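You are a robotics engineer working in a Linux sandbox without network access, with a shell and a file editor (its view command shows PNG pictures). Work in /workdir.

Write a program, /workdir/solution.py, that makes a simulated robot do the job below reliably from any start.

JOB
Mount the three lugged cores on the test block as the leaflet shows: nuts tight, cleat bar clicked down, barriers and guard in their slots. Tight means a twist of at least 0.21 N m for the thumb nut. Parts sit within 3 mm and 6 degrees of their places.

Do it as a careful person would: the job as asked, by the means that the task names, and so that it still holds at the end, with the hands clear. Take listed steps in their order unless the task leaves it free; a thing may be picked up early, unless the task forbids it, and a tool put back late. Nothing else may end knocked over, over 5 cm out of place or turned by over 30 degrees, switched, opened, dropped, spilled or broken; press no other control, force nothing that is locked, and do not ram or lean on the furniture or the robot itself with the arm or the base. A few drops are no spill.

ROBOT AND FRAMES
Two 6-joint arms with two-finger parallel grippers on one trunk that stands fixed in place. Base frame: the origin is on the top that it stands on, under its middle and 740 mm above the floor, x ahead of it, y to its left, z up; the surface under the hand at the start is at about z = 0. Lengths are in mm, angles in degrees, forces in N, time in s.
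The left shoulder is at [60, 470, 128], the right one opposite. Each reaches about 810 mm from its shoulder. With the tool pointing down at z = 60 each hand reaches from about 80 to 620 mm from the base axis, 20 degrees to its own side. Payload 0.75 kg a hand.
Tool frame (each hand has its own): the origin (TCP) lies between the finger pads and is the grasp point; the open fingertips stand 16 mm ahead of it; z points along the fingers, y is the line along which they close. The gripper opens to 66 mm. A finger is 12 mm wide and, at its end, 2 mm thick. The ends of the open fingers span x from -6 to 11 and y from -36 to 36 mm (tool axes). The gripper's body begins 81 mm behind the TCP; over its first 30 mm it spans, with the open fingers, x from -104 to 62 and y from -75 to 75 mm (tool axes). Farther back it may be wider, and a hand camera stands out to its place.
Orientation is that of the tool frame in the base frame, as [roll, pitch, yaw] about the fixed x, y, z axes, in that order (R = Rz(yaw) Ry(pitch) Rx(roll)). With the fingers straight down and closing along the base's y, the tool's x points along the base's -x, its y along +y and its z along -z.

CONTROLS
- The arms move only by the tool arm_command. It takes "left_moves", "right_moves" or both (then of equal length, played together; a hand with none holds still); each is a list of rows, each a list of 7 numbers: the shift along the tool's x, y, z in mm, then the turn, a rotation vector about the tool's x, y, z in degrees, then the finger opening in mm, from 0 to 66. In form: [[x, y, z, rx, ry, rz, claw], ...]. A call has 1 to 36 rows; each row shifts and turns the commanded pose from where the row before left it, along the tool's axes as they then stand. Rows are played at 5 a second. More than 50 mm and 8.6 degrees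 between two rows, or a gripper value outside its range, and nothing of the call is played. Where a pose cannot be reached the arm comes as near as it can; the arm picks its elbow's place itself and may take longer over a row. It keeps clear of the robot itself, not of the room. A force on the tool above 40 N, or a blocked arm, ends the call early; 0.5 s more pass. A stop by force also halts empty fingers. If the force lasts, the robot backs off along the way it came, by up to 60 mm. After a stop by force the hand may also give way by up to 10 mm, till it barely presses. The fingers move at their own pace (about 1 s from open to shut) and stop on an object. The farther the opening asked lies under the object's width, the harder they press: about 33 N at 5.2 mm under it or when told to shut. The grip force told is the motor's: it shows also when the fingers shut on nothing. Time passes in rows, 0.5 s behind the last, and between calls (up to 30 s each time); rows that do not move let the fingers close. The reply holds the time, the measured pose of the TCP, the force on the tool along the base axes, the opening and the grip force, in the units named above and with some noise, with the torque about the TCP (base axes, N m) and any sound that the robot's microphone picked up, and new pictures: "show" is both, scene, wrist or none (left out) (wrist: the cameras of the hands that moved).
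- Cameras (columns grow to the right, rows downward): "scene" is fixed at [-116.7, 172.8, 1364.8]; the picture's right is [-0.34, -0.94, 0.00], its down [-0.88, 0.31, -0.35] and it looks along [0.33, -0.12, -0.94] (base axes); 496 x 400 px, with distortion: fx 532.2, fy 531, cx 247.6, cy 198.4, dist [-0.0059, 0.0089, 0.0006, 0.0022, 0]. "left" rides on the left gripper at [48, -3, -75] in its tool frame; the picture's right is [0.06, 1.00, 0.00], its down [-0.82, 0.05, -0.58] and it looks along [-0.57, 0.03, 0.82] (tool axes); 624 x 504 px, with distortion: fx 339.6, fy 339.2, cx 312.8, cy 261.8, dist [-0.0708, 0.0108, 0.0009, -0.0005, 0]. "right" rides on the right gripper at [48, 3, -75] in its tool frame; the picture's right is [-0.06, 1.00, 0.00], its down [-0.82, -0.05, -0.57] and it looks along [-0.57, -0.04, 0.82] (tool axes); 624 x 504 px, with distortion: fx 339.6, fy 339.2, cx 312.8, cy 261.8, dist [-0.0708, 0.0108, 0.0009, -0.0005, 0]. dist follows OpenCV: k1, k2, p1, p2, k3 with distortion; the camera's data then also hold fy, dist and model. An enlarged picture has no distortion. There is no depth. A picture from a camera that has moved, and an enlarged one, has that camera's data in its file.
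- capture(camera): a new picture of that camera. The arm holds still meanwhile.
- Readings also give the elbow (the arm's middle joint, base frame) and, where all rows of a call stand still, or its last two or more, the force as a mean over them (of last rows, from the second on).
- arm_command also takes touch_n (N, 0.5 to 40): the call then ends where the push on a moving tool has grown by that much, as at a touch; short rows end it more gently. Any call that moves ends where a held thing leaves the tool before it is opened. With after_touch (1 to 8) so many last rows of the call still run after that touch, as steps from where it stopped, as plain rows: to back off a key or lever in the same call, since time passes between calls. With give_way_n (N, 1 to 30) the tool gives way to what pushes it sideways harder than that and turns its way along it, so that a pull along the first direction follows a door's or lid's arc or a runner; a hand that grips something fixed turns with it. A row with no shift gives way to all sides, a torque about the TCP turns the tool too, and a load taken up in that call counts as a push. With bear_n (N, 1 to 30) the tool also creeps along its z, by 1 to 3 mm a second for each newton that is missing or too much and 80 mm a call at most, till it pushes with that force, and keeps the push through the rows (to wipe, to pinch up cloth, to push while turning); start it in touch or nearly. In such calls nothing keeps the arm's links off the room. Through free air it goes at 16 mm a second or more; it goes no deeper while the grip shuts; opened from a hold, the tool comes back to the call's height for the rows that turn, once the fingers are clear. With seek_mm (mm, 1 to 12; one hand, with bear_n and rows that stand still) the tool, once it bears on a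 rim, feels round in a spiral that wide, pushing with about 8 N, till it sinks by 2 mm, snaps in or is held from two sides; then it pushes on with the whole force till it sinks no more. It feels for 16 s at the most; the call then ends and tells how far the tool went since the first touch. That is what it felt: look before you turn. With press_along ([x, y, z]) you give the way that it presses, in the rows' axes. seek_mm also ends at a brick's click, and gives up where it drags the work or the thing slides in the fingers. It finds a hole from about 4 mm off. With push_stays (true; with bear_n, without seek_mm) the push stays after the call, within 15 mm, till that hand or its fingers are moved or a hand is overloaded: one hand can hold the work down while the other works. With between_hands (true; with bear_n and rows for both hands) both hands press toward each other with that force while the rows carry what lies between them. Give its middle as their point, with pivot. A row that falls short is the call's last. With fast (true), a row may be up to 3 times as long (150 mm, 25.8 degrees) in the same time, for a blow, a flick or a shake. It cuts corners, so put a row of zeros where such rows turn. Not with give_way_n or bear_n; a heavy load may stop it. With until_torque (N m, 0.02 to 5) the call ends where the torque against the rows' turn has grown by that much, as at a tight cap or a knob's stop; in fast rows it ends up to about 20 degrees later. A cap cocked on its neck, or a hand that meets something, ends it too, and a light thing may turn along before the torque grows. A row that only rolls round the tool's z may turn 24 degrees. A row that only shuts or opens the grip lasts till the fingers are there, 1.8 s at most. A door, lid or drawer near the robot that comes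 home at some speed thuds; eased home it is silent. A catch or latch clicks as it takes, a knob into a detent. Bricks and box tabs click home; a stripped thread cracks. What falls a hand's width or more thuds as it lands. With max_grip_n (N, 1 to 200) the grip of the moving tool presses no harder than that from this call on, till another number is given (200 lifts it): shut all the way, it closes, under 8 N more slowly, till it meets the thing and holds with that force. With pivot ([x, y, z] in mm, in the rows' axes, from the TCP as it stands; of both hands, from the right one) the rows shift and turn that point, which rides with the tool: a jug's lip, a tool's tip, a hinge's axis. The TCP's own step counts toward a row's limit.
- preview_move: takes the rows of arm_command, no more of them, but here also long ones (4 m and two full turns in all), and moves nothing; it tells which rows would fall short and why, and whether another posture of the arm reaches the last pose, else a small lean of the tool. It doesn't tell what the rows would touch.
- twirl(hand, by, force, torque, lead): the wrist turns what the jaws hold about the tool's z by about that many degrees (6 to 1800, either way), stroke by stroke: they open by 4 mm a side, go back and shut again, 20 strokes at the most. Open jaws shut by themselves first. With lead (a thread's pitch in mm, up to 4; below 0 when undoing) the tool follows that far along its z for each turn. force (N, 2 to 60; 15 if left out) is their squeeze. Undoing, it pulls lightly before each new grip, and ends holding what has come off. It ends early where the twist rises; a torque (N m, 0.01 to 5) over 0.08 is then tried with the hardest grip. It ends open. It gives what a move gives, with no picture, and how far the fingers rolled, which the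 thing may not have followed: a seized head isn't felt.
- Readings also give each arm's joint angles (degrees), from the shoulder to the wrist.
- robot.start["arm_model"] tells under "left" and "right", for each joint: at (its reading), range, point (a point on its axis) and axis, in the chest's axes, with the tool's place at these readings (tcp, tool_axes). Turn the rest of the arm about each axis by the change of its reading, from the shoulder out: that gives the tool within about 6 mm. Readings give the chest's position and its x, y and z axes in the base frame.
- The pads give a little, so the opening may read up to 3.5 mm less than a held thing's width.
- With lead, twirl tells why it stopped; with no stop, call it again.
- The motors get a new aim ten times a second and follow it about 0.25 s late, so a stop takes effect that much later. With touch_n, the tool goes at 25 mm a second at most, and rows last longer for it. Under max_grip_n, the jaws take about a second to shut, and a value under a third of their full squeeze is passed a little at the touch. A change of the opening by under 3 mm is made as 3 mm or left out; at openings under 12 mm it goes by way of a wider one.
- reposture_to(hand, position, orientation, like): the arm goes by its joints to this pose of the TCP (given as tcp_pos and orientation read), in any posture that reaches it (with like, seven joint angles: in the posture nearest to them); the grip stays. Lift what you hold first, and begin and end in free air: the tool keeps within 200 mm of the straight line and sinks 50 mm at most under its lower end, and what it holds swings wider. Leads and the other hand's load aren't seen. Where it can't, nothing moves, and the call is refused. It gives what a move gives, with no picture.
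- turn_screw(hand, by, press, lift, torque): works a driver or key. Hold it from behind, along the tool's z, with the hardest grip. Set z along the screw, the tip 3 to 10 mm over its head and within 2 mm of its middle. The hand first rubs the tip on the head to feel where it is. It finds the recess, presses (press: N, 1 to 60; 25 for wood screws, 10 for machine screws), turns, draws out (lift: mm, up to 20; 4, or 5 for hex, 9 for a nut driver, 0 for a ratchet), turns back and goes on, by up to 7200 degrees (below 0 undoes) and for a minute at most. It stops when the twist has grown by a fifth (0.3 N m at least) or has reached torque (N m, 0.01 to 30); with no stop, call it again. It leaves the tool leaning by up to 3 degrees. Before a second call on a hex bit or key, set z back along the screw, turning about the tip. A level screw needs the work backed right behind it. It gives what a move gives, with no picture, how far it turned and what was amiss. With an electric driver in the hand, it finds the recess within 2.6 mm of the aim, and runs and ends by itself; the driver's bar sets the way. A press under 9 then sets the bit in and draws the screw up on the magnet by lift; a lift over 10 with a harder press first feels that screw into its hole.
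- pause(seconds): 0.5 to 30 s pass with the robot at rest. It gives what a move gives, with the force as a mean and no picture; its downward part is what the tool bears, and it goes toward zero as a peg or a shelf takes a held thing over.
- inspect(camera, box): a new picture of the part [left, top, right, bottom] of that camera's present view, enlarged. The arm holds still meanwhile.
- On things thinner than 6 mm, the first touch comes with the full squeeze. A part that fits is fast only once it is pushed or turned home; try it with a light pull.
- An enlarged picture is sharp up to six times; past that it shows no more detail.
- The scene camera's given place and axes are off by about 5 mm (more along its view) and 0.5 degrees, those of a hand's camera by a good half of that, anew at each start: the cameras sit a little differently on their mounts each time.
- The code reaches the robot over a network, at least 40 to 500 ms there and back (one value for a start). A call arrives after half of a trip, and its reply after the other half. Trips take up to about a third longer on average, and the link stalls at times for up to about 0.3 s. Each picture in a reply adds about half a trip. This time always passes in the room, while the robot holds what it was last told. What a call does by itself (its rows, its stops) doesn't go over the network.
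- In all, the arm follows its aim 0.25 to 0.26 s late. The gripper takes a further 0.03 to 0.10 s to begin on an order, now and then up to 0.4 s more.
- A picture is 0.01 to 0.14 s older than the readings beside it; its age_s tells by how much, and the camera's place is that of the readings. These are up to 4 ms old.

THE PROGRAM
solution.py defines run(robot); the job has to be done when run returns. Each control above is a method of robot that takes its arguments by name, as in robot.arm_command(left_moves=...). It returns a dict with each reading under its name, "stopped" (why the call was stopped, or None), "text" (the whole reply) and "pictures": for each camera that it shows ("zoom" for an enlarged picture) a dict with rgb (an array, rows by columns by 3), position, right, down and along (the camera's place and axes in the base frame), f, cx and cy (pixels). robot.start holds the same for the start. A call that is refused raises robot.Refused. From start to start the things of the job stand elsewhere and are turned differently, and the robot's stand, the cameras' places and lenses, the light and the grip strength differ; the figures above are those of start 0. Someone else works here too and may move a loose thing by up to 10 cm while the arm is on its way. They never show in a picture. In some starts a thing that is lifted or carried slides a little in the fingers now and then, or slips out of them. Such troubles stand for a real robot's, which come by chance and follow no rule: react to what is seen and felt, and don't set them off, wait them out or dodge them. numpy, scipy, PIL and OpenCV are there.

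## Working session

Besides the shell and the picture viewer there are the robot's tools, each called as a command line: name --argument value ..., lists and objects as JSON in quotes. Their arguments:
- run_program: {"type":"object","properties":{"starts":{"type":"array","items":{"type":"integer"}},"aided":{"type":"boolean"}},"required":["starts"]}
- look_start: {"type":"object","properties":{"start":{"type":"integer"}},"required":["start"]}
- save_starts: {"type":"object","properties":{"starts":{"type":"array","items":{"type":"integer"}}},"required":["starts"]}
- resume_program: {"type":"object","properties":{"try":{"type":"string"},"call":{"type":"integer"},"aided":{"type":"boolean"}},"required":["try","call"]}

Start 0 reads:
time_s: 0.0
left_tcp_pos: [337.3, 103.3, 231.7]
left_orientation: [178.9, -0.8, 179.7]
left_ft_force: [-1.3, 0.7, -0.6]
left_torque: [-0.03, -0.01, 0.0]
left_grip_width: 66.1
left_gripper_force: 0.1
left_joint angles: [52.9, 22.2, 0.0, 58.6, 0.0, 100.6, 52.5]
left_elbow: [162.1, 336.0, 383.1]
right_tcp_pos: [310.7, -168.3, 233.8]
right_orientation: [-179.2, -0.7, -179.6]
right_ft_force: [0.2, -0.3, -0.7]
right_torque: [0.03, 0.01, -0.01]
right_grip_width: 66.1
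right_gripper_force: 0.0
right_joint angles: [50.3, 7.2, 0.0, 80.0, 0.1, 94.0, 49.9]
right_elbow: [122.1, -395.8, 417.9]
chest position: [-0.1, 0.0, 128.1]
chest axes: [[1.0, 0.0, 0.0], [0.0, 1.0, 0.0], [0.0, 0.0, 1.0]]
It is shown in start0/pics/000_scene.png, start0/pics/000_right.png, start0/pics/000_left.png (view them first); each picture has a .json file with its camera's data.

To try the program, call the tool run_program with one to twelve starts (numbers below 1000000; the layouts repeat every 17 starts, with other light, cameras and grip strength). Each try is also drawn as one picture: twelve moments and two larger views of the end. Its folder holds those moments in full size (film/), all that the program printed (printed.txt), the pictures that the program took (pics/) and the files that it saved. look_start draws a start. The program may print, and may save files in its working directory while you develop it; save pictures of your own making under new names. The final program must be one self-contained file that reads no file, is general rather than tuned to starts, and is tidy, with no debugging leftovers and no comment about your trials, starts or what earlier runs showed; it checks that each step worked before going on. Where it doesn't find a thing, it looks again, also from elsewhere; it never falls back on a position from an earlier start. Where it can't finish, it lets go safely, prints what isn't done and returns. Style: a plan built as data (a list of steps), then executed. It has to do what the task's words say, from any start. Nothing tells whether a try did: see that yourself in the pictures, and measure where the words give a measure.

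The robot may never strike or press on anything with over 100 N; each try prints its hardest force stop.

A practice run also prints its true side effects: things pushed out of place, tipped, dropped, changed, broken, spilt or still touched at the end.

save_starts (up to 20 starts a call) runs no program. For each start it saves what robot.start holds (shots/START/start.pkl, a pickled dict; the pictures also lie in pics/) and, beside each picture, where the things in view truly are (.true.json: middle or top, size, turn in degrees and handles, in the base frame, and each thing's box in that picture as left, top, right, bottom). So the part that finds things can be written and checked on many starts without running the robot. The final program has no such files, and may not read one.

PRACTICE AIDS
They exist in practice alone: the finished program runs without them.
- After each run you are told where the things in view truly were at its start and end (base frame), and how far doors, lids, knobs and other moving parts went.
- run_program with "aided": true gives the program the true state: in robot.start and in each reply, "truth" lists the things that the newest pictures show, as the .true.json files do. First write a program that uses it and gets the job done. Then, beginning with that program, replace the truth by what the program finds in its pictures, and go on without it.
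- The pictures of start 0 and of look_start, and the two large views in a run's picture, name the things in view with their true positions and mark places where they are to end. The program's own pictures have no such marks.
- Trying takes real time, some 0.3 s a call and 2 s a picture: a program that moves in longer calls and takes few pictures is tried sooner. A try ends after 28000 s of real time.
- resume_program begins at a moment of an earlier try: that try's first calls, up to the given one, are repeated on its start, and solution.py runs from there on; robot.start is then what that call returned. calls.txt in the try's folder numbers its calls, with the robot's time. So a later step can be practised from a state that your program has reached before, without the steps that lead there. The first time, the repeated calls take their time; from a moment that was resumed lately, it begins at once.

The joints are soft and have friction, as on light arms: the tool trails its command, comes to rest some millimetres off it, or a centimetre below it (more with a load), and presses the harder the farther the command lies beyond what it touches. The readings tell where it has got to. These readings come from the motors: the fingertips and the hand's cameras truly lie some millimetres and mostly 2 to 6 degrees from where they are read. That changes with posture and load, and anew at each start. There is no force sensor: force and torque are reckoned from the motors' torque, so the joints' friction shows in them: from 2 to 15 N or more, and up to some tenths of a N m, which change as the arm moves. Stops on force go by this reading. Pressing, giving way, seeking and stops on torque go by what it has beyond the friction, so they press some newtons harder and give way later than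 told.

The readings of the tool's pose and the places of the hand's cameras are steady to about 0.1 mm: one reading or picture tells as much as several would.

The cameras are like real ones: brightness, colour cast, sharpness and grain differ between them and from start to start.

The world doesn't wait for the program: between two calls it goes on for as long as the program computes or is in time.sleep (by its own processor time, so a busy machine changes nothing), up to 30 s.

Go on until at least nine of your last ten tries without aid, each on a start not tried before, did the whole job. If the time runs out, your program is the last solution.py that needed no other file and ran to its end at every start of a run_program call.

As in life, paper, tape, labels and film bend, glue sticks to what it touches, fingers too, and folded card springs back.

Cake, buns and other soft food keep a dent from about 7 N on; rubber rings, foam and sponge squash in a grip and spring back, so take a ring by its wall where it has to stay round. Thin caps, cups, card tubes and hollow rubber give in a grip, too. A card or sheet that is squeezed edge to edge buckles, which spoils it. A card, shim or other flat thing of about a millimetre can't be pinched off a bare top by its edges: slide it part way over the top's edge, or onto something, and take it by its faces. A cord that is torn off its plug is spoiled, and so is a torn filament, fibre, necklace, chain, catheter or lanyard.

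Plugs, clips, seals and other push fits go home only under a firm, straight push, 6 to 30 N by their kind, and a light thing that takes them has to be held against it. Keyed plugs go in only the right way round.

```bash
cd /workdir; ls -laR . | head -50; nproc; free -g; python3 -c "import sys, numpy, scipy, cv2; print(sys.version, numpy.__version__, scipy.__version__, cv2.__version__)"
```

```text
.:
total 16
drwxr-xr-x  4 agent agent 4096 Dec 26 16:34 .
drwxr-xr-x 22 root  root  4096 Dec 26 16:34 ..
drwxr-xr-x  2 agent agent 4096 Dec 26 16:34 pics
drwxr-xr-x  3 agent agent 4096 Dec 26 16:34 start0

./pics:
total 8
drwxr-xr-x 2 agent agent 4096 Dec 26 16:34 .
drwxr-xr-x 4 agent agent 4096 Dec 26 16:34 ..

./start0:
total 12
drwxr-xr-x 3 agent agent 4096 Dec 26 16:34 .
drwxr-xr-x 4 agent agent 4096 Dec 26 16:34 ..
drwxr-xr-x 2 agent agent 4096 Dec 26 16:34 pics

./start0/pics:
total 1188
drwxr-xr-x 2 agent agent   4096 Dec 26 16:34 .
drwxr-xr-x 3 agent agent   4096 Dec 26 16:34 ..
-rw-r--r-- 1 agent agent    273 Jan  1  1970 000_left.json
-rw-r--r-- 1 agent agent 425431 Jan  1  1970 000_left.png
-rw-r--r-- 1 agent agent    277 Jan  1  1970 000_right.json
-rw-r--r-- 1 agent agent 439981 Jan  1  1970 000_right.png
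-rw-r--r-- 1 agent agent    275 Jan  1  1970 000_scene.json
-rw-r--r-- 1 agent agent 327552 Jan  1  1970 000_scene.png
2
               total        used        free      shared  buff/cache   available
Mem:               3           0           3           0           0           3
Swap:              0           0           0
3.13.15 (main, Aug  5 2026, 12:25:43) [GCC 15.3.0] 2.3.5 1.16.1 4.12.0
```

View /workdir/start0/pics/000_scene.png

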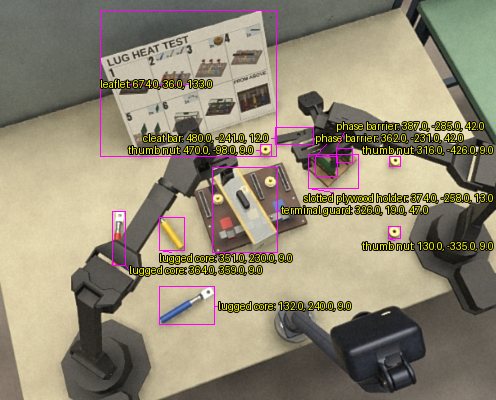

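View /workdir/start0/pics/000_right.png

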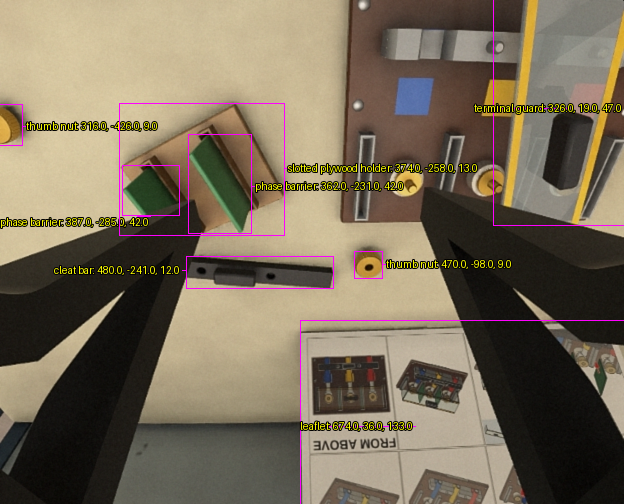

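View /workdir/start0/pics/000_left.png

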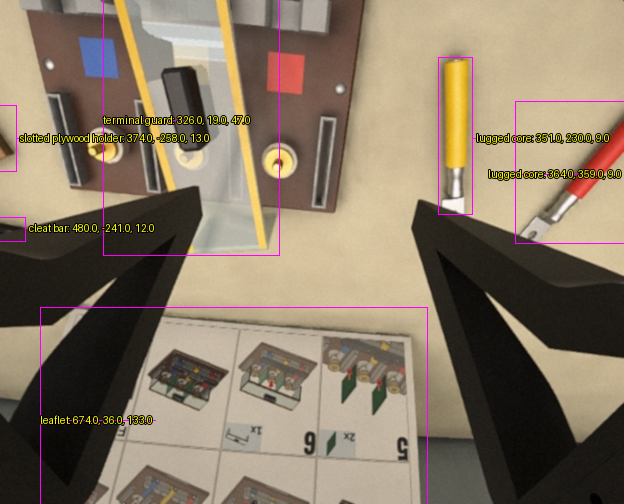

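save_starts --starts '[0,1,2,3,4,5,6,7,8,9,10,11,12,13,14,15,16]'

```text
shots/0: start.pkl, pics/000_scene.true.json, pics/000_right.true.json, pics/000_left.true.json
shots/1: start.pkl, pics/000_scene.true.json, pics/000_right.true.json, pics/000_left.true.json
shots/2: start.pkl, pics/000_scene.true.json, pics/000_right.true.json, pics/000_left.true.json
shots/3: start.pkl, pics/000_scene.true.json, pics/000_right.true.json, pics/000_left.true.json
shots/4: start.pkl, pics/000_scene.true.json, pics/000_right.true.json, pics/000_left.true.json
shots/5: start.pkl, pics/000_scene.true.json, pics/000_right.true.json, pics/000_left.true.json
shots/6: start.pkl, pics/000_scene.true.json, pics/000_right.true.json, pics/000_left.true.json
shots/7: start.pkl, pics/000_scene.true.json, pics/000_right.true.json, pics/000_left.true.json
shots/8: start.pkl, pics/000_scene.true.json, pics/000_right.true.json, pics/000_left.true.json
shots/9: start.pkl, pics/000_scene.true.json, pics/000_right.true.json, pics/000_left.true.json
shots/10: start.pkl, pics/000_scene.true.json, pics/000_right.true.json, pics/000_left.true.json
shots/11: start.pkl, pics/000_scene.true.json, pics/000_right.true.json, pics/000_left.true.json
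shots/12: start.pkl, pics/000_scene.true.json, pics/000_right.true.json, pics/000_left.true.json
shots/13: start.pkl, pics/000_scene.true.json, pics/000_right.true.json, pics/000_left.true.json
shots/14: start.pkl, pics/000_scene.true.json, pics/000_right.true.json, pics/000_left.true.json
shots/15: start.pkl, pics/000_scene.true.json, pics/000_right.true.json, pics/000_left.true.json
shots/16: start.pkl, pics/000_scene.true.json, pics/000_right.true.json, pics/000_left.true.json
```

```bash
cd /workdir; cat start0/pics/*.json; ls -R shots | head -30
```

```text
{"position": [290.4, 98.9, 307.5], "right": [-0.0548, 0.9982, 0.0204], "down": [0.8249, 0.0338, 0.5644], "along": [0.5627, 0.0478, -0.8253], "f": 339.6, "cx": 312.8, "cy": 261.8, "fy": 339.2, "dist": [-0.0708, 0.0108, 0.0009, -0.0005, 0], "model": "radial", "age_s": 0.097}{"position": [264.3, -164.2, 309.8], "right": [0.0524, 0.9985, -0.0148], "down": [0.8243, -0.0348, 0.5651], "along": [0.5637, -0.0417, -0.8249], "f": 339.6, "cx": 312.8, "cy": 261.8, "fy": 339.2, "dist": [-0.0708, 0.0108, 0.0009, -0.0005, 0], "model": "radial", "age_s": 0.087}{"position": [-116.7, 172.8, 1364.8], "right": [-0.3356, -0.942, 0.0], "down": [-0.8837, 0.3148, -0.3464], "along": [0.3263, -0.1162, -0.9381], "f": 532.2, "cx": 247.6, "cy": 198.4, "fy": 531.0, "dist": [-0.0059, 0.0089, 0.0006, 0.0022, 0], "model": "radial", "age_s": 0.082}shots:
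0
1
10
11
12
13
14
15
16
2
3
4
5
6
7
8
9

shots/0:
pics
start.pkl

shots/0/pics:
000_left.json
000_left.png
000_left.true.json
000_right.json
000_right.png
000_right.true.json
```

```bash
cd /workdir; cat shots/0/pics/000_scene.true.json; echo; python3 -c "
import pickle
s=pickle.load(open('shots/0/start.pkl','rb'))
for k,v in s.items():
    if k!='pictures': print(k, v)
for k,v in s['pictures'].items(): print(k,{a:(b if a!='rgb' else b.shape) for a,b in v.items()})
"
```

```text
{"time_s": 0.0, "things": [{"name": "lugged core", "centre": [351.0, 230.0, 9.0], "size": [22.0, 150.0, 18.0], "yaw": -73.0, "tilt": 0, "foot_top_z": [0.0, 18.0], "box": [159, 217, 184, 250]}, {"name": "lugged core", "centre": [132.0, 240.0, 9.0], "size": [22.0, 150.0, 18.0], "yaw": -168.0, "tilt": 0, "foot_top_z": [0.0, 18.0], "box": [159, 286, 214, 324]}, {"name": "lugged core", "centre": [364.0, 359.0, 9.0], "size": [22.0, 150.0, 18.0], "yaw": -110.0, "tilt": 0, "foot_top_z": [0.0, 18.0], "box": [112, 211, 125, 265]}, {"name": "phase barrier", "centre": [362.0, -231.0, 42.0], "size": [4.0, 70.0, 60.0], "yaw": -66.0, "tilt": 0, "foot_top_z": [12.0, 72.0], "box": [315, 156, 337, 176]}, {"name": "phase barrier", "centre": [387.0, -285.0, 42.0], "size": [4.0, 70.0, 60.0], "yaw": -66.0, "tilt": 0, "foot_top_z": [12.0, 72.0], "box": [336, 148, 352, 162]}, {"name": "terminal guard", "centre": [326.0, 19.0, 47.0], "size": [229.0, 70.0, 94.0], "yaw": -170.0, "tilt": 0, "foot_top_z": [0.0, 94.0], "box": [212, 167, 277, 252]}, {"name": "thumb nut", "centre": [470.0, -98.0, 9.0], "size": [29.0, 29.0, 18.0], "yaw": -129.0, "tilt": 0, "foot_top_z": [0.0, 18.0], "box": [260, 144, 271, 156]}, {"name": "thumb nut", "centre": [316.0, -426.0, 9.0], "size": [29.0, 29.0, 18.0], "yaw": -156.0, "tilt": 0, "foot_top_z":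 [0.0, 18.0], "box": [389, 156, 400, 166]}, {"name": "thumb nut", "centre": [130.0, -335.0, 9.0], "size": [29.0, 29.0, 18.0], "yaw": -39.0, "tilt": 0, "foot_top_z": [0.0, 18.0], "box": [388, 226, 400, 238]}, {"name": "cleat bar", "centre": [480.0, -241.0, 12.0], "size": [210.0, 22.0, 24.0], "yaw": 83.0, "tilt": 0, "foot_top_z": [0.0, 24.0], "box": [275, 127, 313, 144]}, {"name": "slotted plywood holder", "centre": [374.0, -258.0, 13.0], "size": [120.0, 90.0, 26.0], "yaw": -66.0, "tilt": 0, "foot_top_z": [0.0, 26.0], "box": [308, 154, 358, 188]}, {"name": "leaflet", "centre": [674.0, 36.0, 133.0], "size": [420.0, 193.0, 265.0], "yaw": -90.0, "tilt": 0, "foot_top_z": [0.0, 265.0], "box": [100, 10, 276, 156]}]}
stopped None
text time_s: 0.0
left_tcp_pos: [337.3, 103.3, 231.7]
left_orientation: [178.9, -0.8, 179.7]
left_ft_force: [-1.3, 0.7, -0.6]
left_torque: [-0.03, -0.01, 0.0]
left_grip_width: 66.1
left_gripper_force: 0.1
left_joint angles: [52.9, 22.2, 0.0, 58.6, 0.0, 100.6, 52.5]
left_elbow: [162.1, 336.0, 383.1]
right_tcp_pos: [310.7, -168.3, 233.8]
right_orientation: [-179.2, -0.7, -179.6]
right_ft_force: [0.2, -0.3, -0.7]
right_torque: [0.03, 0.01, -0.01]
right_grip_width: 66.1
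right_gripper_force: 0.0
right_joint angles: [50.3, 7.2, 0.0, 80.0, 0.1, 94.0, 49.9]
right_elbow: [122.1, -395.8, 417.9]
chest position: [-0.1, 0.0, 128.1]
chest axes: [[1.0, 0.0, 0.0], [0.0, 1.0, 0.0], [0.0, 0.0, 1.0]]
time_s 0.0
left_tcp_pos [337.3, 103.3, 231.7]
left_orientation [178.9, -0.8, 179.7]
left_ft_force [-1.3, 0.7, -0.6]
left_torque [-0.03, -0.01, 0.0]
left_grip_width 66.1
left_gripper_force 0.1
left_joint angles [52.9, 22.2, 0.0, 58.6, 0.0, 100.6, 52.5]
left_elbow [162.1, 336.0, 383.1]
right_tcp_pos [310.7, -168.3, 233.8]
right_orientation [-179.2, -0.7, -179.6]
right_ft_force [0.2, -0.3, -0.7]
right_torque [0.03, 0.01, -0.01]
right_grip_width 66.1
right_gripper_force 0.0
right_joint angles [50.3, 7.2, 0.0, 80.0, 0.1, 94.0, 49.9]
right_elbow [122.1, -395.8, 417.9]
chest position [-0.1, 0.0, 128.1]
chest axes [[1.0, 0.0, 0.0], [0.0, 1.0, 0.0], [0.0, 0.0, 1.0]]
arm_model {'left': {'at': [52.93, 22.19, 0.0, 58.57, 0.0, 100.63, 52.55], 'range': [[-175.0, 175.0], [-104.0, 70.0], [0.0, 0.0], [2.0, 178.0], [-175.0, 175.0], [-105.0, 126.0], [-175.0, 175.0]], 'point': [[60.0, 470.0, -48.0], [60.0, 470.0, 0.0], [60.0, 470.0, 0.0], [161.5, 335.6, 255.3], [280.5, 178.1, 287.5], [340.0, 99.4, 303.5], [338.5, 101.4, 198.8]], 'axis': [[0.0, 0.0, -1.0], [0.7979, 0.6028, 0.0], [0.0, 0.0, 0.0], [0.7979, 0.6028, 0.0], [-0.595, 0.7875, -0.1606], [0.7979, 0.6028, 0.0001], [0.0145, -0.0193, 0.9997]], 'slides': [False, False, False, False, False, False, False], 'tcp': [337.2, 103.2, 103.8], 'tool_axes': [[-0.9999, 0.0057, 0.0138], [0.006, 0.9998, 0.0192], [-0.0137, 0.0193, -0.9997]]}, 'right': {'at': [50.29, 7.16, 0.0, 79.96, 0.06, 94.02, 49.86], 'range': [[-175.0, 175.0], [-104.0, 70.0], [0.0, 0.0], [2.0, 178.0], [-175.0, 175.0], [-105.0, 126.0], [-175.0, 175.0]], 'point': [[60.0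, -470.0, -48.0], [60.0, -470.0, 0.0], [60.0, -470.0, 0.0], [121.6, -395.8, 290.3], [249.3, -242.1, 300.3], [313.1, -165.3, 305.4], [311.7, -166.8, 200.7]], 'axis': [[0.0, 0.0, 1.0], [-0.7692, 0.639, 0.0], [0.0, 0.0, 0.0], [-0.7692, 0.639, 0.0], [0.6382, 0.7683, 0.0503], [-0.7693, 0.6389, 0.001], [-0.0134, -0.0145, -0.9998]], 'slides': [False, False, False, False, False, False, False], 'tcp': [310.5, -168.2, 105.7], 'tool_axes': [[-0.9999, -0.0065, 0.0127], [-0.0067, 0.9999, -0.0144], [-0.0126, -0.0145, -0.9998]]}}
scene {'position': array([-116.7,  172.8, 1364.8]), 'right': array([-0.3356, -0.942 ,  0.    ]), 'down': array([-0.8837,  0.3148, -0.3464]), 'along': array([ 0.3263, -0.1162, -0.9381]), 'f': 532.2, 'cx': 247.6, 'cy': 198.4, 'fy': 531.0, 'dist': array([-0.0059,  0.0089,  0.0006,  0.0022,  0.    ]), 'model': 'radial', 'age_s': 0.082, 'rgb': (400, 496, 3)}
right {'position': array([ 264.3, -164.2,  309.8]), 'right': array([ 0.0524,  0.9985, -0.0148]), 'down': array([ 0.8243, -0.0348,  0.5651]), 'along': array([ 0.5637, -0.0417, -0.8249]), 'f': 339.6, 'cx': 312.8, 'cy': 261.8, 'fy': 339.2, 'dist': array([-0.0708,  0.0108,  0.0009, -0.0005,  0.    ]), 'model': 'radial', 'age_s': 0.087, 'rgb': (504, 624, 3)}
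left {'position': array([290.4,  98.9, 307.5]), 'right': array([-0.0548,  0.9982,  0.0204]), 'down': array([0.8249, 0.0338, 0.5644]), 'along': array([ 0.5627,  0.0478, -0.8253]), 'f': 339.6, 'cx': 312.8, 'cy': 261.8, 'fy': 339.2, 'dist': array([-0.0708,  0.0108,  0.0009, -0.0005,  0.    ]), 'model': 'radial', 'age_s': 0.097, 'rgb': (504, 624, 3)}
```

```bash
cd /workdir; mkdir -p v; python3 -c "
import cv2, numpy as np
ims=[cv2.imread(f'shots/{i}/pics/000_scene.png') for i in range(17)]
print([i.shape for i in ims])
ims=[cv2.resize(i,(496,400)) for i in ims]
cv2.imwrite('v/a.png',np.vstack([np.hstack(ims[r*3:r*3+3]) for r in range(3)]))
ims.append(ims[0])
cv2.imwrite('v/b.png',np.vstack([np.hstack(ims[9+r*3:9+r*3+3]) for r in range(3)]))
"
```

```text
[(400, 496, 3), (400, 496, 3), (400, 496, 3), (400, 496, 3), (400, 496, 3), (400, 496, 3), (400, 496, 3), (400, 496, 3), (400, 496, 3), (400, 496, 3), (400, 496, 3), (400, 496, 3), (400, 496, 3), (400, 496, 3), (400, 496, 3), (400, 496, 3), (400, 496, 3)]
```

View /workdir/v/a.png

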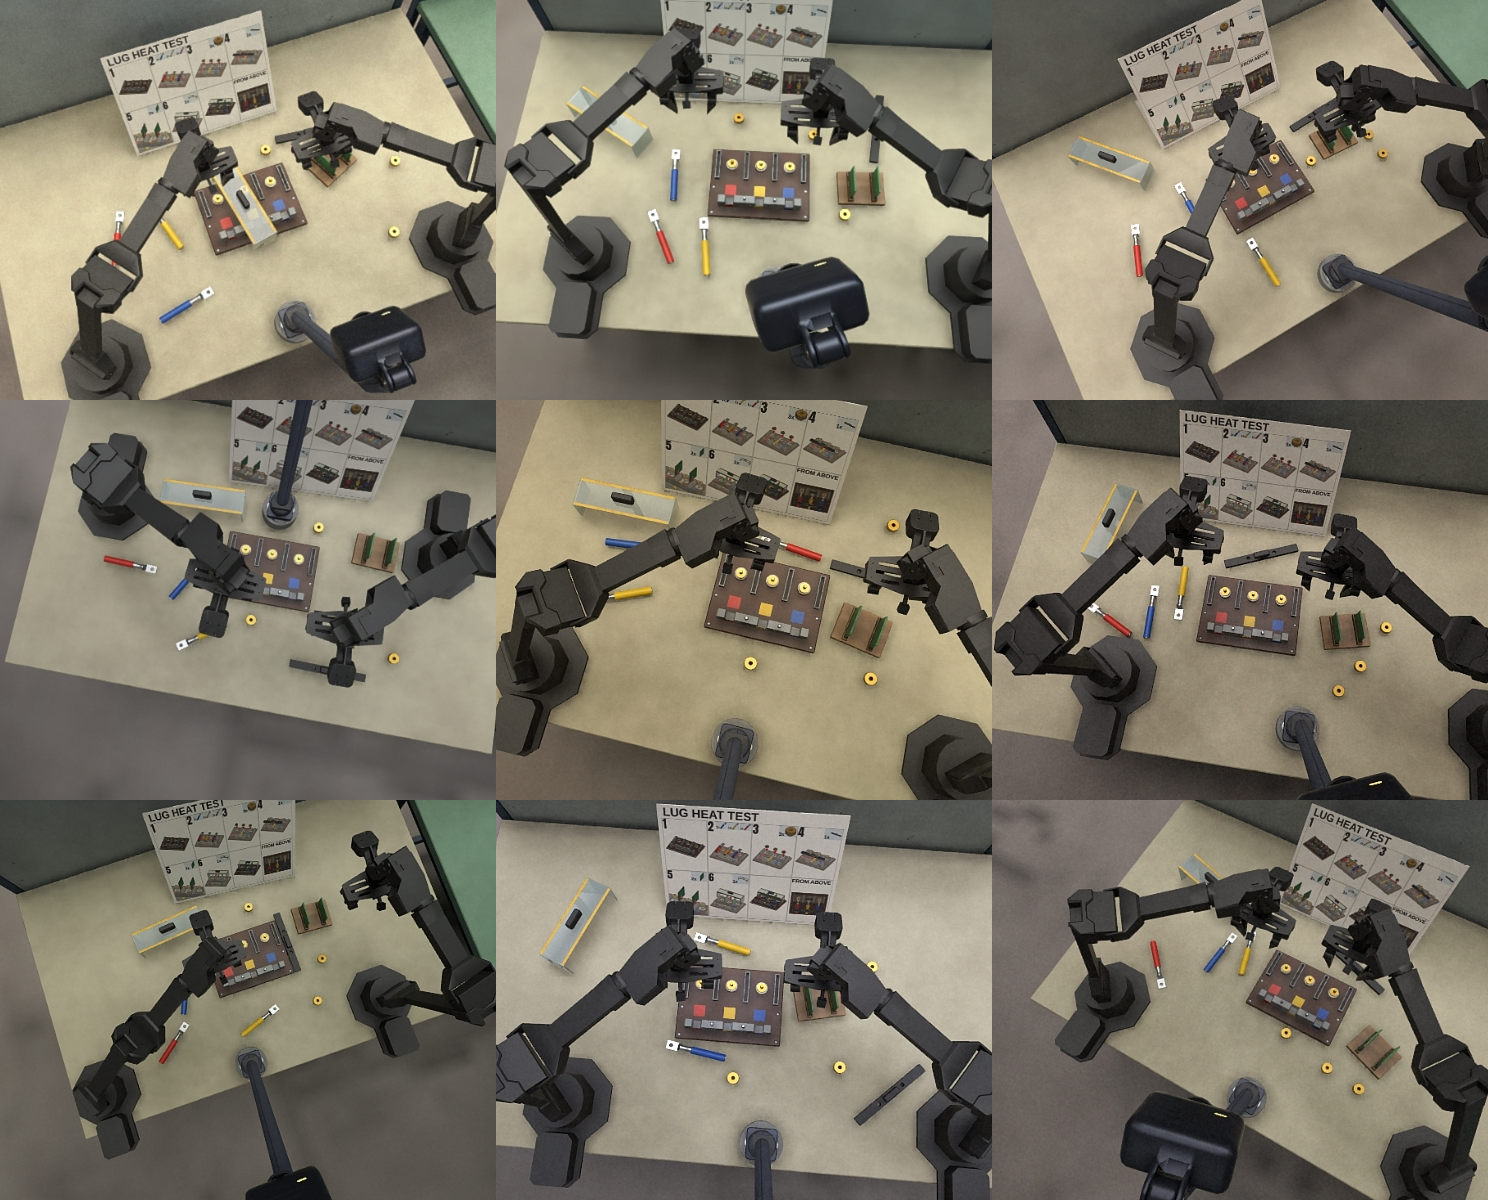

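View /workdir/v/b.png

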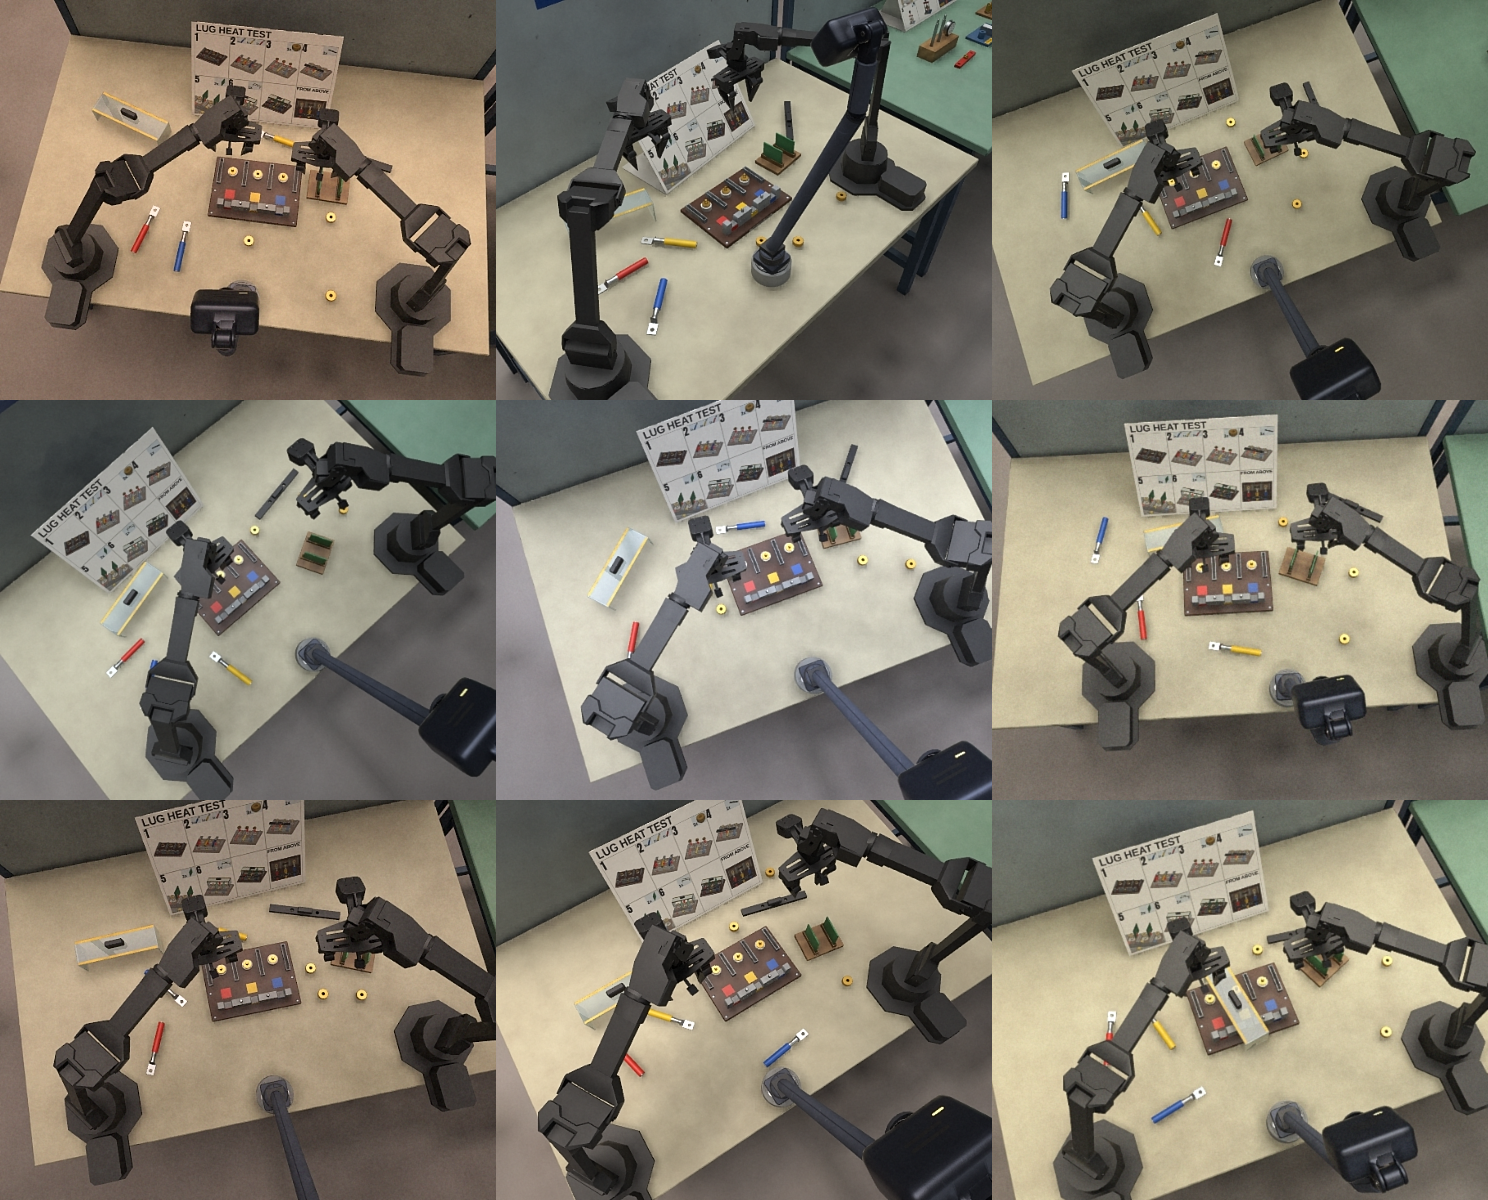

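```bash
cd /workdir; python3 -c "
import json,pickle,numpy as np
for i in range(17):
    s=pickle.load(open(f'shots/{i}/start.pkl','rb'))
    print('== start',i,'scene',s['pictures']['scene']['position'],s['pictures']['scene']['f'],'L',s['left_tcp_pos'],s['left_orientation'],'R',s['right_tcp_pos'],s['right_orientation'],'chest',s['chest position'], s['arm_model']['left']['point'][0], s['arm_model']['right']['point'][0])
    seen=set()
    for c in ['scene','left','right']:
        for t in json.load(open(f'shots/{i}/pics/000_{c}.true.json'))['things']:
            k=(t['name'],tuple(t['centre']))
            if k in seen: continue
            seen.add(k)
            print('   ',t['name'],t['centre'],t['yaw'],t['tilt'], t['size'] if i==0 or t['name'] in('leaflet',) else '', {a:b for a,b in t.items() if a not in('name','centre','yaw','tilt','size','box','foot_top_z')} or '')
"
```

```text
== start 0 scene [-116.7  172.8 1364.8] 532.2 L [337.3, 103.3, 231.7] [178.9, -0.8, 179.7] R [310.7, -168.3, 233.8] [-179.2, -0.7, -179.6] chest [-0.1, 0.0, 128.1] [60.0, 470.0, -48.0] [60.0, -470.0, -48.0]
    lugged core [351.0, 230.0, 9.0] -73.0 0 [22.0, 150.0, 18.0] 
    lugged core [132.0, 240.0, 9.0] -168.0 0 [22.0, 150.0, 18.0] 
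    lugged core [364.0, 359.0, 9.0] -110.0 0 [22.0, 150.0, 18.0] 
    phase barrier [362.0, -231.0, 42.0] -66.0 0 [4.0, 70.0, 60.0] 
    phase barrier [387.0, -285.0, 42.0] -66.0 0 [4.0, 70.0, 60.0] 
    terminal guard [326.0, 19.0, 47.0] -170.0 0 [229.0, 70.0, 94.0] 
    thumb nut [470.0, -98.0, 9.0] -129.0 0 [29.0, 29.0, 18.0] 
    thumb nut [316.0, -426.0, 9.0] -156.0 0 [29.0, 29.0, 18.0] 
    thumb nut [130.0, -335.0, 9.0] -39.0 0 [29.0, 29.0, 18.0] 
    cleat bar [480.0, -241.0, 12.0] 83.0 0 [210.0, 22.0, 24.0] 
    slotted plywood holder [374.0, -258.0, 13.0] -66.0 0 [120.0, 90.0, 26.0] 
    leaflet [674.0, 36.0, 133.0] -90.0 0 [420.0, 193.0, 265.0] 
== start 1 scene [-179.5   68.2 1120.1] 455.1 L [360.3, 212.6, 233.3] [179.2, -0.9, 179.8] R [282.1, -55.0, 259.1] [-179.0, -0.5, -179.6] chest [-0.2, 0.0, 128.2] [60.0, 470.0, -48.0] [60.0, -470.0, -48.0]
    lugged core [102.0, 179.0, 9.0] -82.0 0  
    lugged core [292.0, 276.0, 9.0] -86.0 0  
    lugged core [121.0, 293.0, 9.0] -63.0 0  
    phase barrier [278.0, -183.0, 42.0] -88.0 0  
    phase barrier [279.0, -243.0, 42.0] -88.0 0  
    terminal guard [423.0, 463.0, 47.0] 59.0 0  
    thumb nut [467.0, 117.0, 9.0] -100.0 0  
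    thumb nut [427.0, -89.0, 9.0] 95.0 0  
    thumb nut [201.0, -169.0, 9.0] 95.0 0  
    cleat bar [461.0, -264.0, 12.0] 173.0 0  
    slotted plywood holder [278.0, -213.0, 13.0] -88.0 0  
    leaflet [620.0, 109.0, 133.0] -89.0 0 [420.0, 193.0, 265.0] 
== start 2 scene [  -5.1  305.5 1173.8] 421.9 L [334.9, 110.6, 232.4] [179.0, -0.7, 179.7] R [264.9, -115.2, 289.3] [-179.1, -0.6, -179.5] chest [0.0, 0.2, 128.1] [60.0, 470.0, -48.0] [60.0, -470.0, -48.0]
    lugged core [127.0, 154.0, 9.0] -88.0 0  
    lugged core [375.0, 256.0, 9.0] -90.0 0  
    lugged core [330.0, 444.0, 9.0] -110.0 0  
    phase barrier [346.0, -190.0, 42.0] -92.0 0  
    phase barrier [343.0, -250.0, 42.0] -92.0 0  
    terminal guard [588.0, 395.0, 47.0] -141.0 0  
    thumb nut [315.0, -120.0, 9.0] 155.0 0  
    thumb nut [302.0, -317.0, 9.0] -147.0 0  
    thumb nut [230.0, -318.0, 9.0] 112.0 0  
    cleat bar [444.0, -233.0, 12.0] 94.0 0  
    slotted plywood holder [345.0, -220.0, 13.0] -92.0 0  
    leaflet [670.0, 36.0, 133.0] -89.0 0 [420.0, 193.0, 265.0] 
== start 3 scene [ 391.8  -30.2 1110.5] 397.5 L [315.3, 159.8, 233.2] [179.0, -0.8, 179.7] R [272.3, -93.6, 285.8] [-178.9, -0.7, -179.5] chest [0.1, -0.1, 128.0] [60.0, 470.0, -48.0] [60.0, -470.0, -48.0]
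    lugged core [388.0, -152.0, 9.0] -145.0 0  
    lugged core [235.0, -220.0, 9.0] 60.0 0  
    lugged core [226.0, -390.0, 9.0] -2.0 0  
    phase barrier [66.0, 258.0, 42.0] 87.0 0  
    phase barrier [70.0, 318.0, 42.0] 87.0 0  
    terminal guard [15.0, -216.0, 47.0] 92.0 0  
    thumb nut [320.0, -25.0, 9.0] -76.0 0  
    thumb nut [27.0, 117.0, 9.0] -46.0 0  
    thumb nut [354.0, 378.0, 9.0] -34.0 0  
    cleat bar [420.0, 206.0, 12.0] -91.0 0  
    slotted plywood holder [68.0, 288.0, 13.0] 87.0 0  
== start 4 scene [  74.6    8.8 1109. ] 489.5 L [343.8, 79.6, 232.1] [179.0, -0.7, 179.6] R [350.1, -227.3, 234.3] [-179.4, -0.9, -179.7] chest [0.1, -0.1, 128.0] [60.0, 470.0, -48.0] [60.0, -470.0, -48.0]
    lugged core [256.0, 338.0, 9.0] 23.0 0  
    lugged core [384.0, 333.0, 9.0] -174.0 0  
    lugged core [464.0, -25.0, 9.0] -7.0 0  
    phase barrier [315.0, -196.0, 42.0] -100.0 0  
    phase barrier [304.0, -255.0, 42.0] -100.0 0  
    terminal guard [464.0, 375.0, 47.0] 91.0 0  
    thumb nut [174.0, 6.0, 9.0] -63.0 0  
    thumb nut [203.0, -264.0, 9.0] -3.0 0  
    thumb nut [575.0, -252.0, 9.0] 14.0 0  
    cleat bar [443.0, -231.0, 12.0] -93.0 0  
    slotted plywood holder [309.0, -226.0, 13.0] -100.0 0  
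    leaflet [639.0, 108.0, 133.0] -89.0 0 [420.0, 193.0, 265.0] 
== start 5 scene [ -77.9  130.2 1114. ] 436.0 L [297.4, 294.8, 282.0] [179.4, -0.8, 179.9] R [287.1, -10.1, 231.7] [-178.9, -0.6, -179.5] chest [0.0, -0.1, 128.0] [60.0, 470.0, -48.0] [60.0, -470.0, -48.0]
    lugged core [308.0, 343.0, 9.0] 93.0 0  
    lugged core [245.0, 414.0, 9.0] -87.0 0  
    lugged core [206.0, 521.0, 9.0] -28.0 0  
    phase barrier [258.0, -72.0, 42.0] -77.0 0  
    phase barrier [271.0, -130.0, 42.0] -77.0 0  
    terminal guard [465.0, 565.0, 47.0] -10.0 0  
    thumb nut [288.0, -206.0, 9.0] -70.0 0  
    thumb nut [106.0, -94.0, 9.0] 140.0 0  
    thumb nut [176.0, -145.0, 9.0] 93.0 0  
    cleat bar [449.0, 144.0, 12.0] 113.0 0  
    slotted plywood holder [264.0, -101.0, 13.0] -77.0 0  
    leaflet [634.0, 180.0, 133.0] -90.0 0 [420.0, 193.0, 265.0] 
== start 6 scene [ 103.2  -18.6 1099. ] 334.6 L [287.6, 3.1, 230.9] [178.7, -0.7, 179.6] R [320.3, -407.2, 277.9] [-179.7, -1.0, -179.9] chest [0.0, 0.1, 128.1] [60.0, 470.0, -48.0] [60.0, -470.0, -48.0]
    lugged core [117.0, -71.0, 9.0] -160.0 0  
    lugged core [287.0, 130.0, 9.0] -113.0 0  
    lugged core [141.0, 217.0, 9.0] -141.0 0  
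    phase barrier [393.0, -321.0, 42.0] -93.0 0  
    phase barrier [389.0, -380.0, 42.0] -93.0 0  
    terminal guard [485.0, 112.0, 47.0] 96.0 0  
    thumb nut [118.0, -270.0, 9.0] -132.0 0  
    thumb nut [244.0, -332.0, 9.0] -119.0 0  
    thumb nut [490.0, -160.0, 9.0] 18.0 0  
    cleat bar [336.0, -243.0, 12.0] 1.0 0  
    slotted plywood holder [391.0, -350.0, 13.0] -93.0 0  
    leaflet [662.0, -147.0, 133.0] -96.0 0 [420.0, 193.0, 265.0] 
== start 7 scene [  87.2   51.6 1190.1] 482.6 L [305.3, 177.8, 284.7] [179.2, -0.8, 179.7] R [339.1, -93.2, 231.4] [-178.9, -0.9, -179.6] chest [0.0, -0.2, 127.9] [60.0, 470.0, -48.0] [60.0, -470.0, -48.0]
    lugged core [482.0, 135.0, 9.0] -14.0 0  
    lugged core [202.0, 175.0, 9.0] -9.0 0  
    lugged core [409.0, 277.0, 9.0] 60.0 0  
    phase barrier [347.0, -92.0, 42.0] -78.0 0  
    phase barrier [360.0, -151.0, 42.0] -78.0 0  
    terminal guard [493.0, 498.0, 47.0] -22.0 0  
    thumb nut [450.0, -250.0, 9.0] -6.0 0  
    thumb nut [191.0, -178.0, 9.0] 143.0 0  
    thumb nut [144.0, 77.0, 9.0] 9.0 0  
    cleat bar [136.0, -302.0, 12.0] -47.0 0  
    slotted plywood holder [353.0, -121.0, 13.0] -78.0 0  
    leaflet [650.0, 77.0, 133.0] -89.0 0 [420.0, 193.0, 265.0] 
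== start 8 scene [ -91.9  -32.6 1069.2] 396.4 L [320.7, 148.6, 232.8] [179.1, -0.7, 179.8] R [346.0, -63.3, 231.6] [-178.8, -0.8, -179.5] chest [-0.1, -0.1, 127.9] [60.0, 470.0, -48.0] [60.0, -470.0, -48.0]
    lugged core [370.0, 201.0, 9.0] -75.0 0  
    lugged core [332.0, 270.0, 9.0] -95.0 0  
    lugged core [207.0, 412.0, 9.0] 133.0 0  
    phase barrier [286.0, -214.0, 42.0] -110.0 0  
    phase barrier [266.0, -270.0, 42.0] -110.0 0  
    terminal guard [495.0, 391.0, 47.0] 74.0 0  
    thumb nut [204.0, -11.0, 9.0] 15.0 0  
    thumb nut [162.0, -244.0, 9.0] -93.0 0  
    thumb nut [172.0, -149.0, 9.0] 83.0 0  
    cleat bar [481.0, -97.0, 12.0] 71.0 0  
    slotted plywood holder [276.0, -242.0, 13.0] -110.0 0  
    leaflet [665.0, -6.0, 133.0] -89.0 0 [420.0, 193.0, 265.0] 
== start 9 scene [-214.3  -32.1 1486.7] 532.2 L [346.5, 67.8, 231.9] [179.0, -0.8, 179.7] R [315.6, -157.5, 233.3] [-179.1, -0.8, -179.6] chest [-0.1, 0.1, 128.0] [60.0, 470.0, -48.0] [60.0, -470.0, -48.0]
    lugged core [502.0, -45.0, 9.0] -14.0 0  
    lugged core [132.0, 189.0, 9.0] -92.0 0  
    lugged core [168.0, 303.0, 9.0] -106.0 0  
    phase barrier [367.0, -182.0, 42.0] -92.0 0  
    phase barrier [364.0, -242.0, 42.0] -92.0 0  
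    terminal guard [491.0, 401.0, 47.0] -109.0 0  
    thumb nut [169.0, 1.0, 9.0] 164.0 0  
    thumb nut [269.0, -226.0, 9.0] -24.0 0  
    thumb nut [43.0, -243.0, 9.0] -2.0 0  
    cleat bar [469.0, -293.0, 12.0] 77.0 0  
    slotted plywood holder [365.0, -212.0, 13.0] -92.0 0  
    leaflet [650.0, 20.0, 133.0] -90.0 0 [420.0, 193.0, 265.0] 
== start 10 scene [-531.1  628.5 1083.5] 532.2 L [338.2, 99.4, 232.3] [179.0, -0.7, 179.7] R [345.6, -234.2, 234.1] [-179.3, -0.9, -179.8] chest [-0.0, -0.1, 127.9] [60.0, 470.0, -48.0] [60.0, -470.0, -48.0]
    lugged core [252.0, 126.0, 9.0] -53.0 0  
    lugged core [116.0, 271.0, 9.0] 40.0 0  
    lugged core [251.0, 280.0, 9.0] -5.0 0  
    phase barrier [276.0, -302.0, 42.0] -85.0 0  
    phase barrier [281.0, -361.0, 42.0] -85.0 0  
    terminal guard [408.0, 197.0, 47.0] -108.0 0  
    thumb nut [78.0, -46.0, 9.0] 147.0 0  
    thumb nut [34.0, -331.0, 9.0] -93.0 0  
    thumb nut [10.0, -115.0, 9.0] 70.0 0  
    cleat bar [386.0, -501.0, 12.0] 134.0 0  
    leaflet [518.0, -183.0, 133.0] -83.0 0 [420.0, 193.0, 265.0] 
    slotted plywood holder [278.0, -331.0, 13.0] -85.0 0  
== start 11 scene [  68.5   62.2 1210. ] 381.6 L [326.9, 133.9, 233.0] [179.2, -0.7, 179.6] R [309.8, -169.9, 233.5] [-179.2, -0.8, -179.6] chest [-0.1, -0.1, 128.0] [60.0, 470.0, -48.0] [60.0, -470.0, -48.0]
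    lugged core [302.0, 289.0, 9.0] -76.0 0  
    lugged core [458.0, 513.0, 9.0] -108.0 0  
    lugged core [133.0, 91.0, 9.0] 54.0 0  
    phase barrier [372.0, -120.0, 42.0] -85.0 0  
    phase barrier [377.0, -180.0, 42.0] -85.0 0  
    terminal guard [475.0, 320.0, 47.0] 95.0 0  
    thumb nut [161.0, -168.0, 9.0] -142.0 0  
    thumb nut [490.0, -70.0, 9.0] 51.0 0  
    thumb nut [306.0, -252.0, 9.0] 137.0 0  
    cleat bar [426.0, -353.0, 12.0] 179.0 0  
    slotted plywood holder [375.0, -150.0, 13.0] -85.0 0  
    leaflet [643.0, 87.0, 133.0] -88.0 0 [420.0, 193.0, 265.0] 
== start 12 scene [ 118.3  152.8 1151.8] 368.4 L [342.0, 83.6, 232.0] [179.0, -0.7, 179.6] R [279.6, -217.7, 315.2] [-179.2, -0.7, -179.9] chest [0.1, -0.0, 128.1] [60.0, 470.0, -48.0] [60.0, -470.0, -48.0]
    lugged core [131.0, 214.0, 9.0] -77.0 0  
    lugged core [257.0, 433.0, 9.0] 37.0 0  
    lugged core [368.0, 437.0, 9.0] 5.0 0  
    phase barrier [215.0, -203.0, 42.0] -61.0 0  
    phase barrier [244.0, -255.0, 42.0] -61.0 0  
    terminal guard [481.0, 299.0, 47.0] -75.0 0  
    thumb nut [398.0, -324.0, 9.0] 111.0 0  
    thumb nut [413.0, -131.0, 9.0] -28.0 0  
    thumb nut [276.0, -395.0, 9.0] 149.0 0  
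    cleat bar [462.0, -271.0, 12.0] -79.0 0  
    slotted plywood holder [230.0, -229.0, 13.0] -61.0 0  
    leaflet [671.0, 152.0, 133.0] -86.0 0 [420.0, 193.0, 265.0] 
== start 13 scene [  93.   177.7 1152. ] 394.9 L [308.9, 171.7, 233.4] [179.1, -0.8, 179.7] R [341.2, -87.1, 232.1] [-179.0, -0.7, -179.5] chest [0.1, -0.0, 127.9] [60.0, 470.0, -48.0] [60.0, -470.0, -48.0]
    lugged core [389.0, 177.0, 9.0] -105.0 0  
    lugged core [488.0, 36.0, 9.0] -13.0 0  
    lugged core [253.0, 458.0, 9.0] 62.0 0  
    phase barrier [378.0, -210.0, 42.0] -95.0 0  
    phase barrier [373.0, -269.0, 42.0] -95.0 0  
    terminal guard [477.0, 410.0, 47.0] -47.0 0  
    thumb nut [268.0, 177.0, 9.0] -64.0 0  
    thumb nut [261.0, -269.0, 9.0] -146.0 0  
    thumb nut [200.0, -399.0, 9.0] 43.0 0  
    cleat bar [536.0, -330.0, 12.0] -40.0 0  
    slotted plywood holder [375.0, -239.0, 13.0] -95.0 0  
    leaflet [675.0, 12.0, 133.0] -88.0 0 [420.0, 193.0, 265.0] 
== start 14 scene [-208.6  147.2 1493.1] 532.2 L [288.7, 205.6, 277.9] [179.1, -0.7, 179.8] R [338.6, -94.2, 231.7] [-178.9, -0.8, -179.6] chest [-0.1, 0.0, 128.0] [60.0, 470.0, -48.0] [60.0, -470.0, -48.0]
    lugged core [122.0, 139.0, 9.0] -13.0 0  
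    lugged core [486.0, 531.0, 9.0] 77.0 0  
    lugged core [241.0, 406.0, 9.0] -84.0 0  
    phase barrier [375.0, -49.0, 42.0] -112.0 0  
    phase barrier [353.0, -105.0, 42.0] -112.0 0  
    terminal guard [464.0, 269.0, 47.0] 100.0 0  
    thumb nut [510.0, -32.0, 9.0] -99.0 0  
    thumb nut [332.0, -227.0, 9.0] 77.0 0  
    thumb nut [132.0, -175.0, 9.0] -173.0 0  
    cleat bar [557.0, -247.0, 12.0] 60.0 0  
    slotted plywood holder [364.0, -77.0, 13.0] -112.0 0  
    leaflet [657.0, 195.0, 133.0] -90.0 0 [420.0, 193.0, 265.0] 
== start 15 scene [  96.9   44.4 1120.1] 392.1 L [341.1, 90.7, 231.9] [178.9, -0.8, 179.7] R [289.5, -203.9, 291.6] [-179.1, -0.7, -179.7] chest [0.0, -0.0, 128.0] [60.0, 470.0, -48.0] [60.0, -470.0, -48.0]
    lugged core [488.0, 52.0, 9.0] -27.0 0  
    lugged core [355.0, 245.0, 9.0] 129.0 0  
    lugged core [189.0, 300.0, 9.0] 67.0 0  
    phase barrier [355.0, -284.0, 42.0] -114.0 0  
    phase barrier [331.0, -339.0, 42.0] -114.0 0  
    terminal guard [489.0, 349.0, 47.0] 91.0 0  
    thumb nut [325.0, -177.0, 9.0] 97.0 0  
    thumb nut [220.0, -301.0, 9.0] 156.0 0  
    thumb nut [244.0, -195.0, 9.0] -116.0 0  
    cleat bar [499.0, -201.0, 12.0] -109.0 0  
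    slotted plywood holder [343.0, -311.0, 13.0] -114.0 0  
    leaflet [677.0, -11.0, 133.0] -87.0 0 [420.0, 193.0, 265.0] 
== start 16 scene [  -7.5  113.  1023. ] 369.8 L [277.1, 81.6, 281.4] [179.0, -0.6, 179.7] R [365.8, -293.8, 234.6] [-179.4, -0.7, -179.7] chest [-0.1, 0.1, 128.0] [60.0, 470.0, -48.0] [60.0, -470.0, -48.0]
    lugged core [325.0, 160.0, 9.0] 130.0 0  
    lugged core [80.0, -73.0, 9.0] -173.0 0  
    lugged core [296.0, 312.0, 9.0] -76.0 0  
    phase barrier [300.0, -307.0, 42.0] -99.0 0  
    phase barrier [291.0, -367.0, 42.0] -99.0 0  
    terminal guard [441.0, 237.0, 47.0] 90.0 0  
    thumb nut [467.0, -145.0, 9.0] 28.0 0  
    thumb nut [146.0, -329.0, 9.0] -71.0 0  
    thumb nut [570.0, -342.0, 9.0] -105.0 0  
    cleat bar [472.0, -294.0, 12.0] 76.0 0  
    slotted plywood holder [296.0, -337.0, 13.0] -99.0 0  
    leaflet [653.0, -97.0, 133.0] -90.0 0 [420.0, 193.0, 265.0] 
```

look_start --start 3

```text
time_s: 0.0
left_tcp_pos: [315.3, 159.8, 233.2]
left_orientation: [179.0, -0.8, 179.7]
left_ft_force: [0.2, -0.3, 0.3]
left_torque: [-0.01, -0.03, 0.0]
left_grip_width: 66.1
left_gripper_force: 0.0
left_joint angles: [50.5, 9.2, 0.0, 77.3, 0.0, 94.8, 50.2]
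left_elbow: [127.9, 388.1, 415.1]
right_tcp_pos: [272.3, -93.6, 285.8]
right_orientation: [-178.9, -0.7, -179.5]
right_ft_force: [0.0, 0.3, 0.3]
right_torque: [0.02, -0.03, 0.0]
right_grip_width: 66.1
right_gripper_force: 0.0
right_joint angles: [60.5, 18.4, 0.0, 53.7, 0.1, 109.2, 60.0]
right_elbow: [134.1, -337.9, 393.9]
chest position: [0.1, -0.1, 128.0]
chest axes: [[1.0, -0.0004, 0.0], [0.0004, 1.0, 0.0], [0.0, 0.0, 1.0]]
pictures: runs/002_start3/pics/000_scene.png, runs/002_start3/pics/000_right.png, runs/002_start3/pics/000_left.png
```

View /workdir/runs/002_start3/pics/000_scene.png

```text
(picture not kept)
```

```bash
cd /workdir; python3 -c "
import cv2, numpy as np
ims=[cv2.imread(f'shots/{i}/pics/000_{c}.png') for i in (3,6,1) for c in ('left','right')]
cv2.imwrite('v/a.png',np.vstack([np.hstack(ims[r*2:r*2+2]) for r in range(3)]))
"; cat shots/3/pics/*scene.json
```

```text
{"position": [391.8, -30.2, 1110.5], "right": [-0.1742, 0.9847, 0.0], "down": [0.9791, 0.1732, -0.1069], "along": [-0.1053, -0.0186, -0.9943], "f": 397.5, "cx": 247.6, "cy": 198.4, "fy": 396.5, "dist": [-0.0059, 0.0089, 0.0006, 0.0022, 0], "model": "radial", "age_s": 0.043}
```

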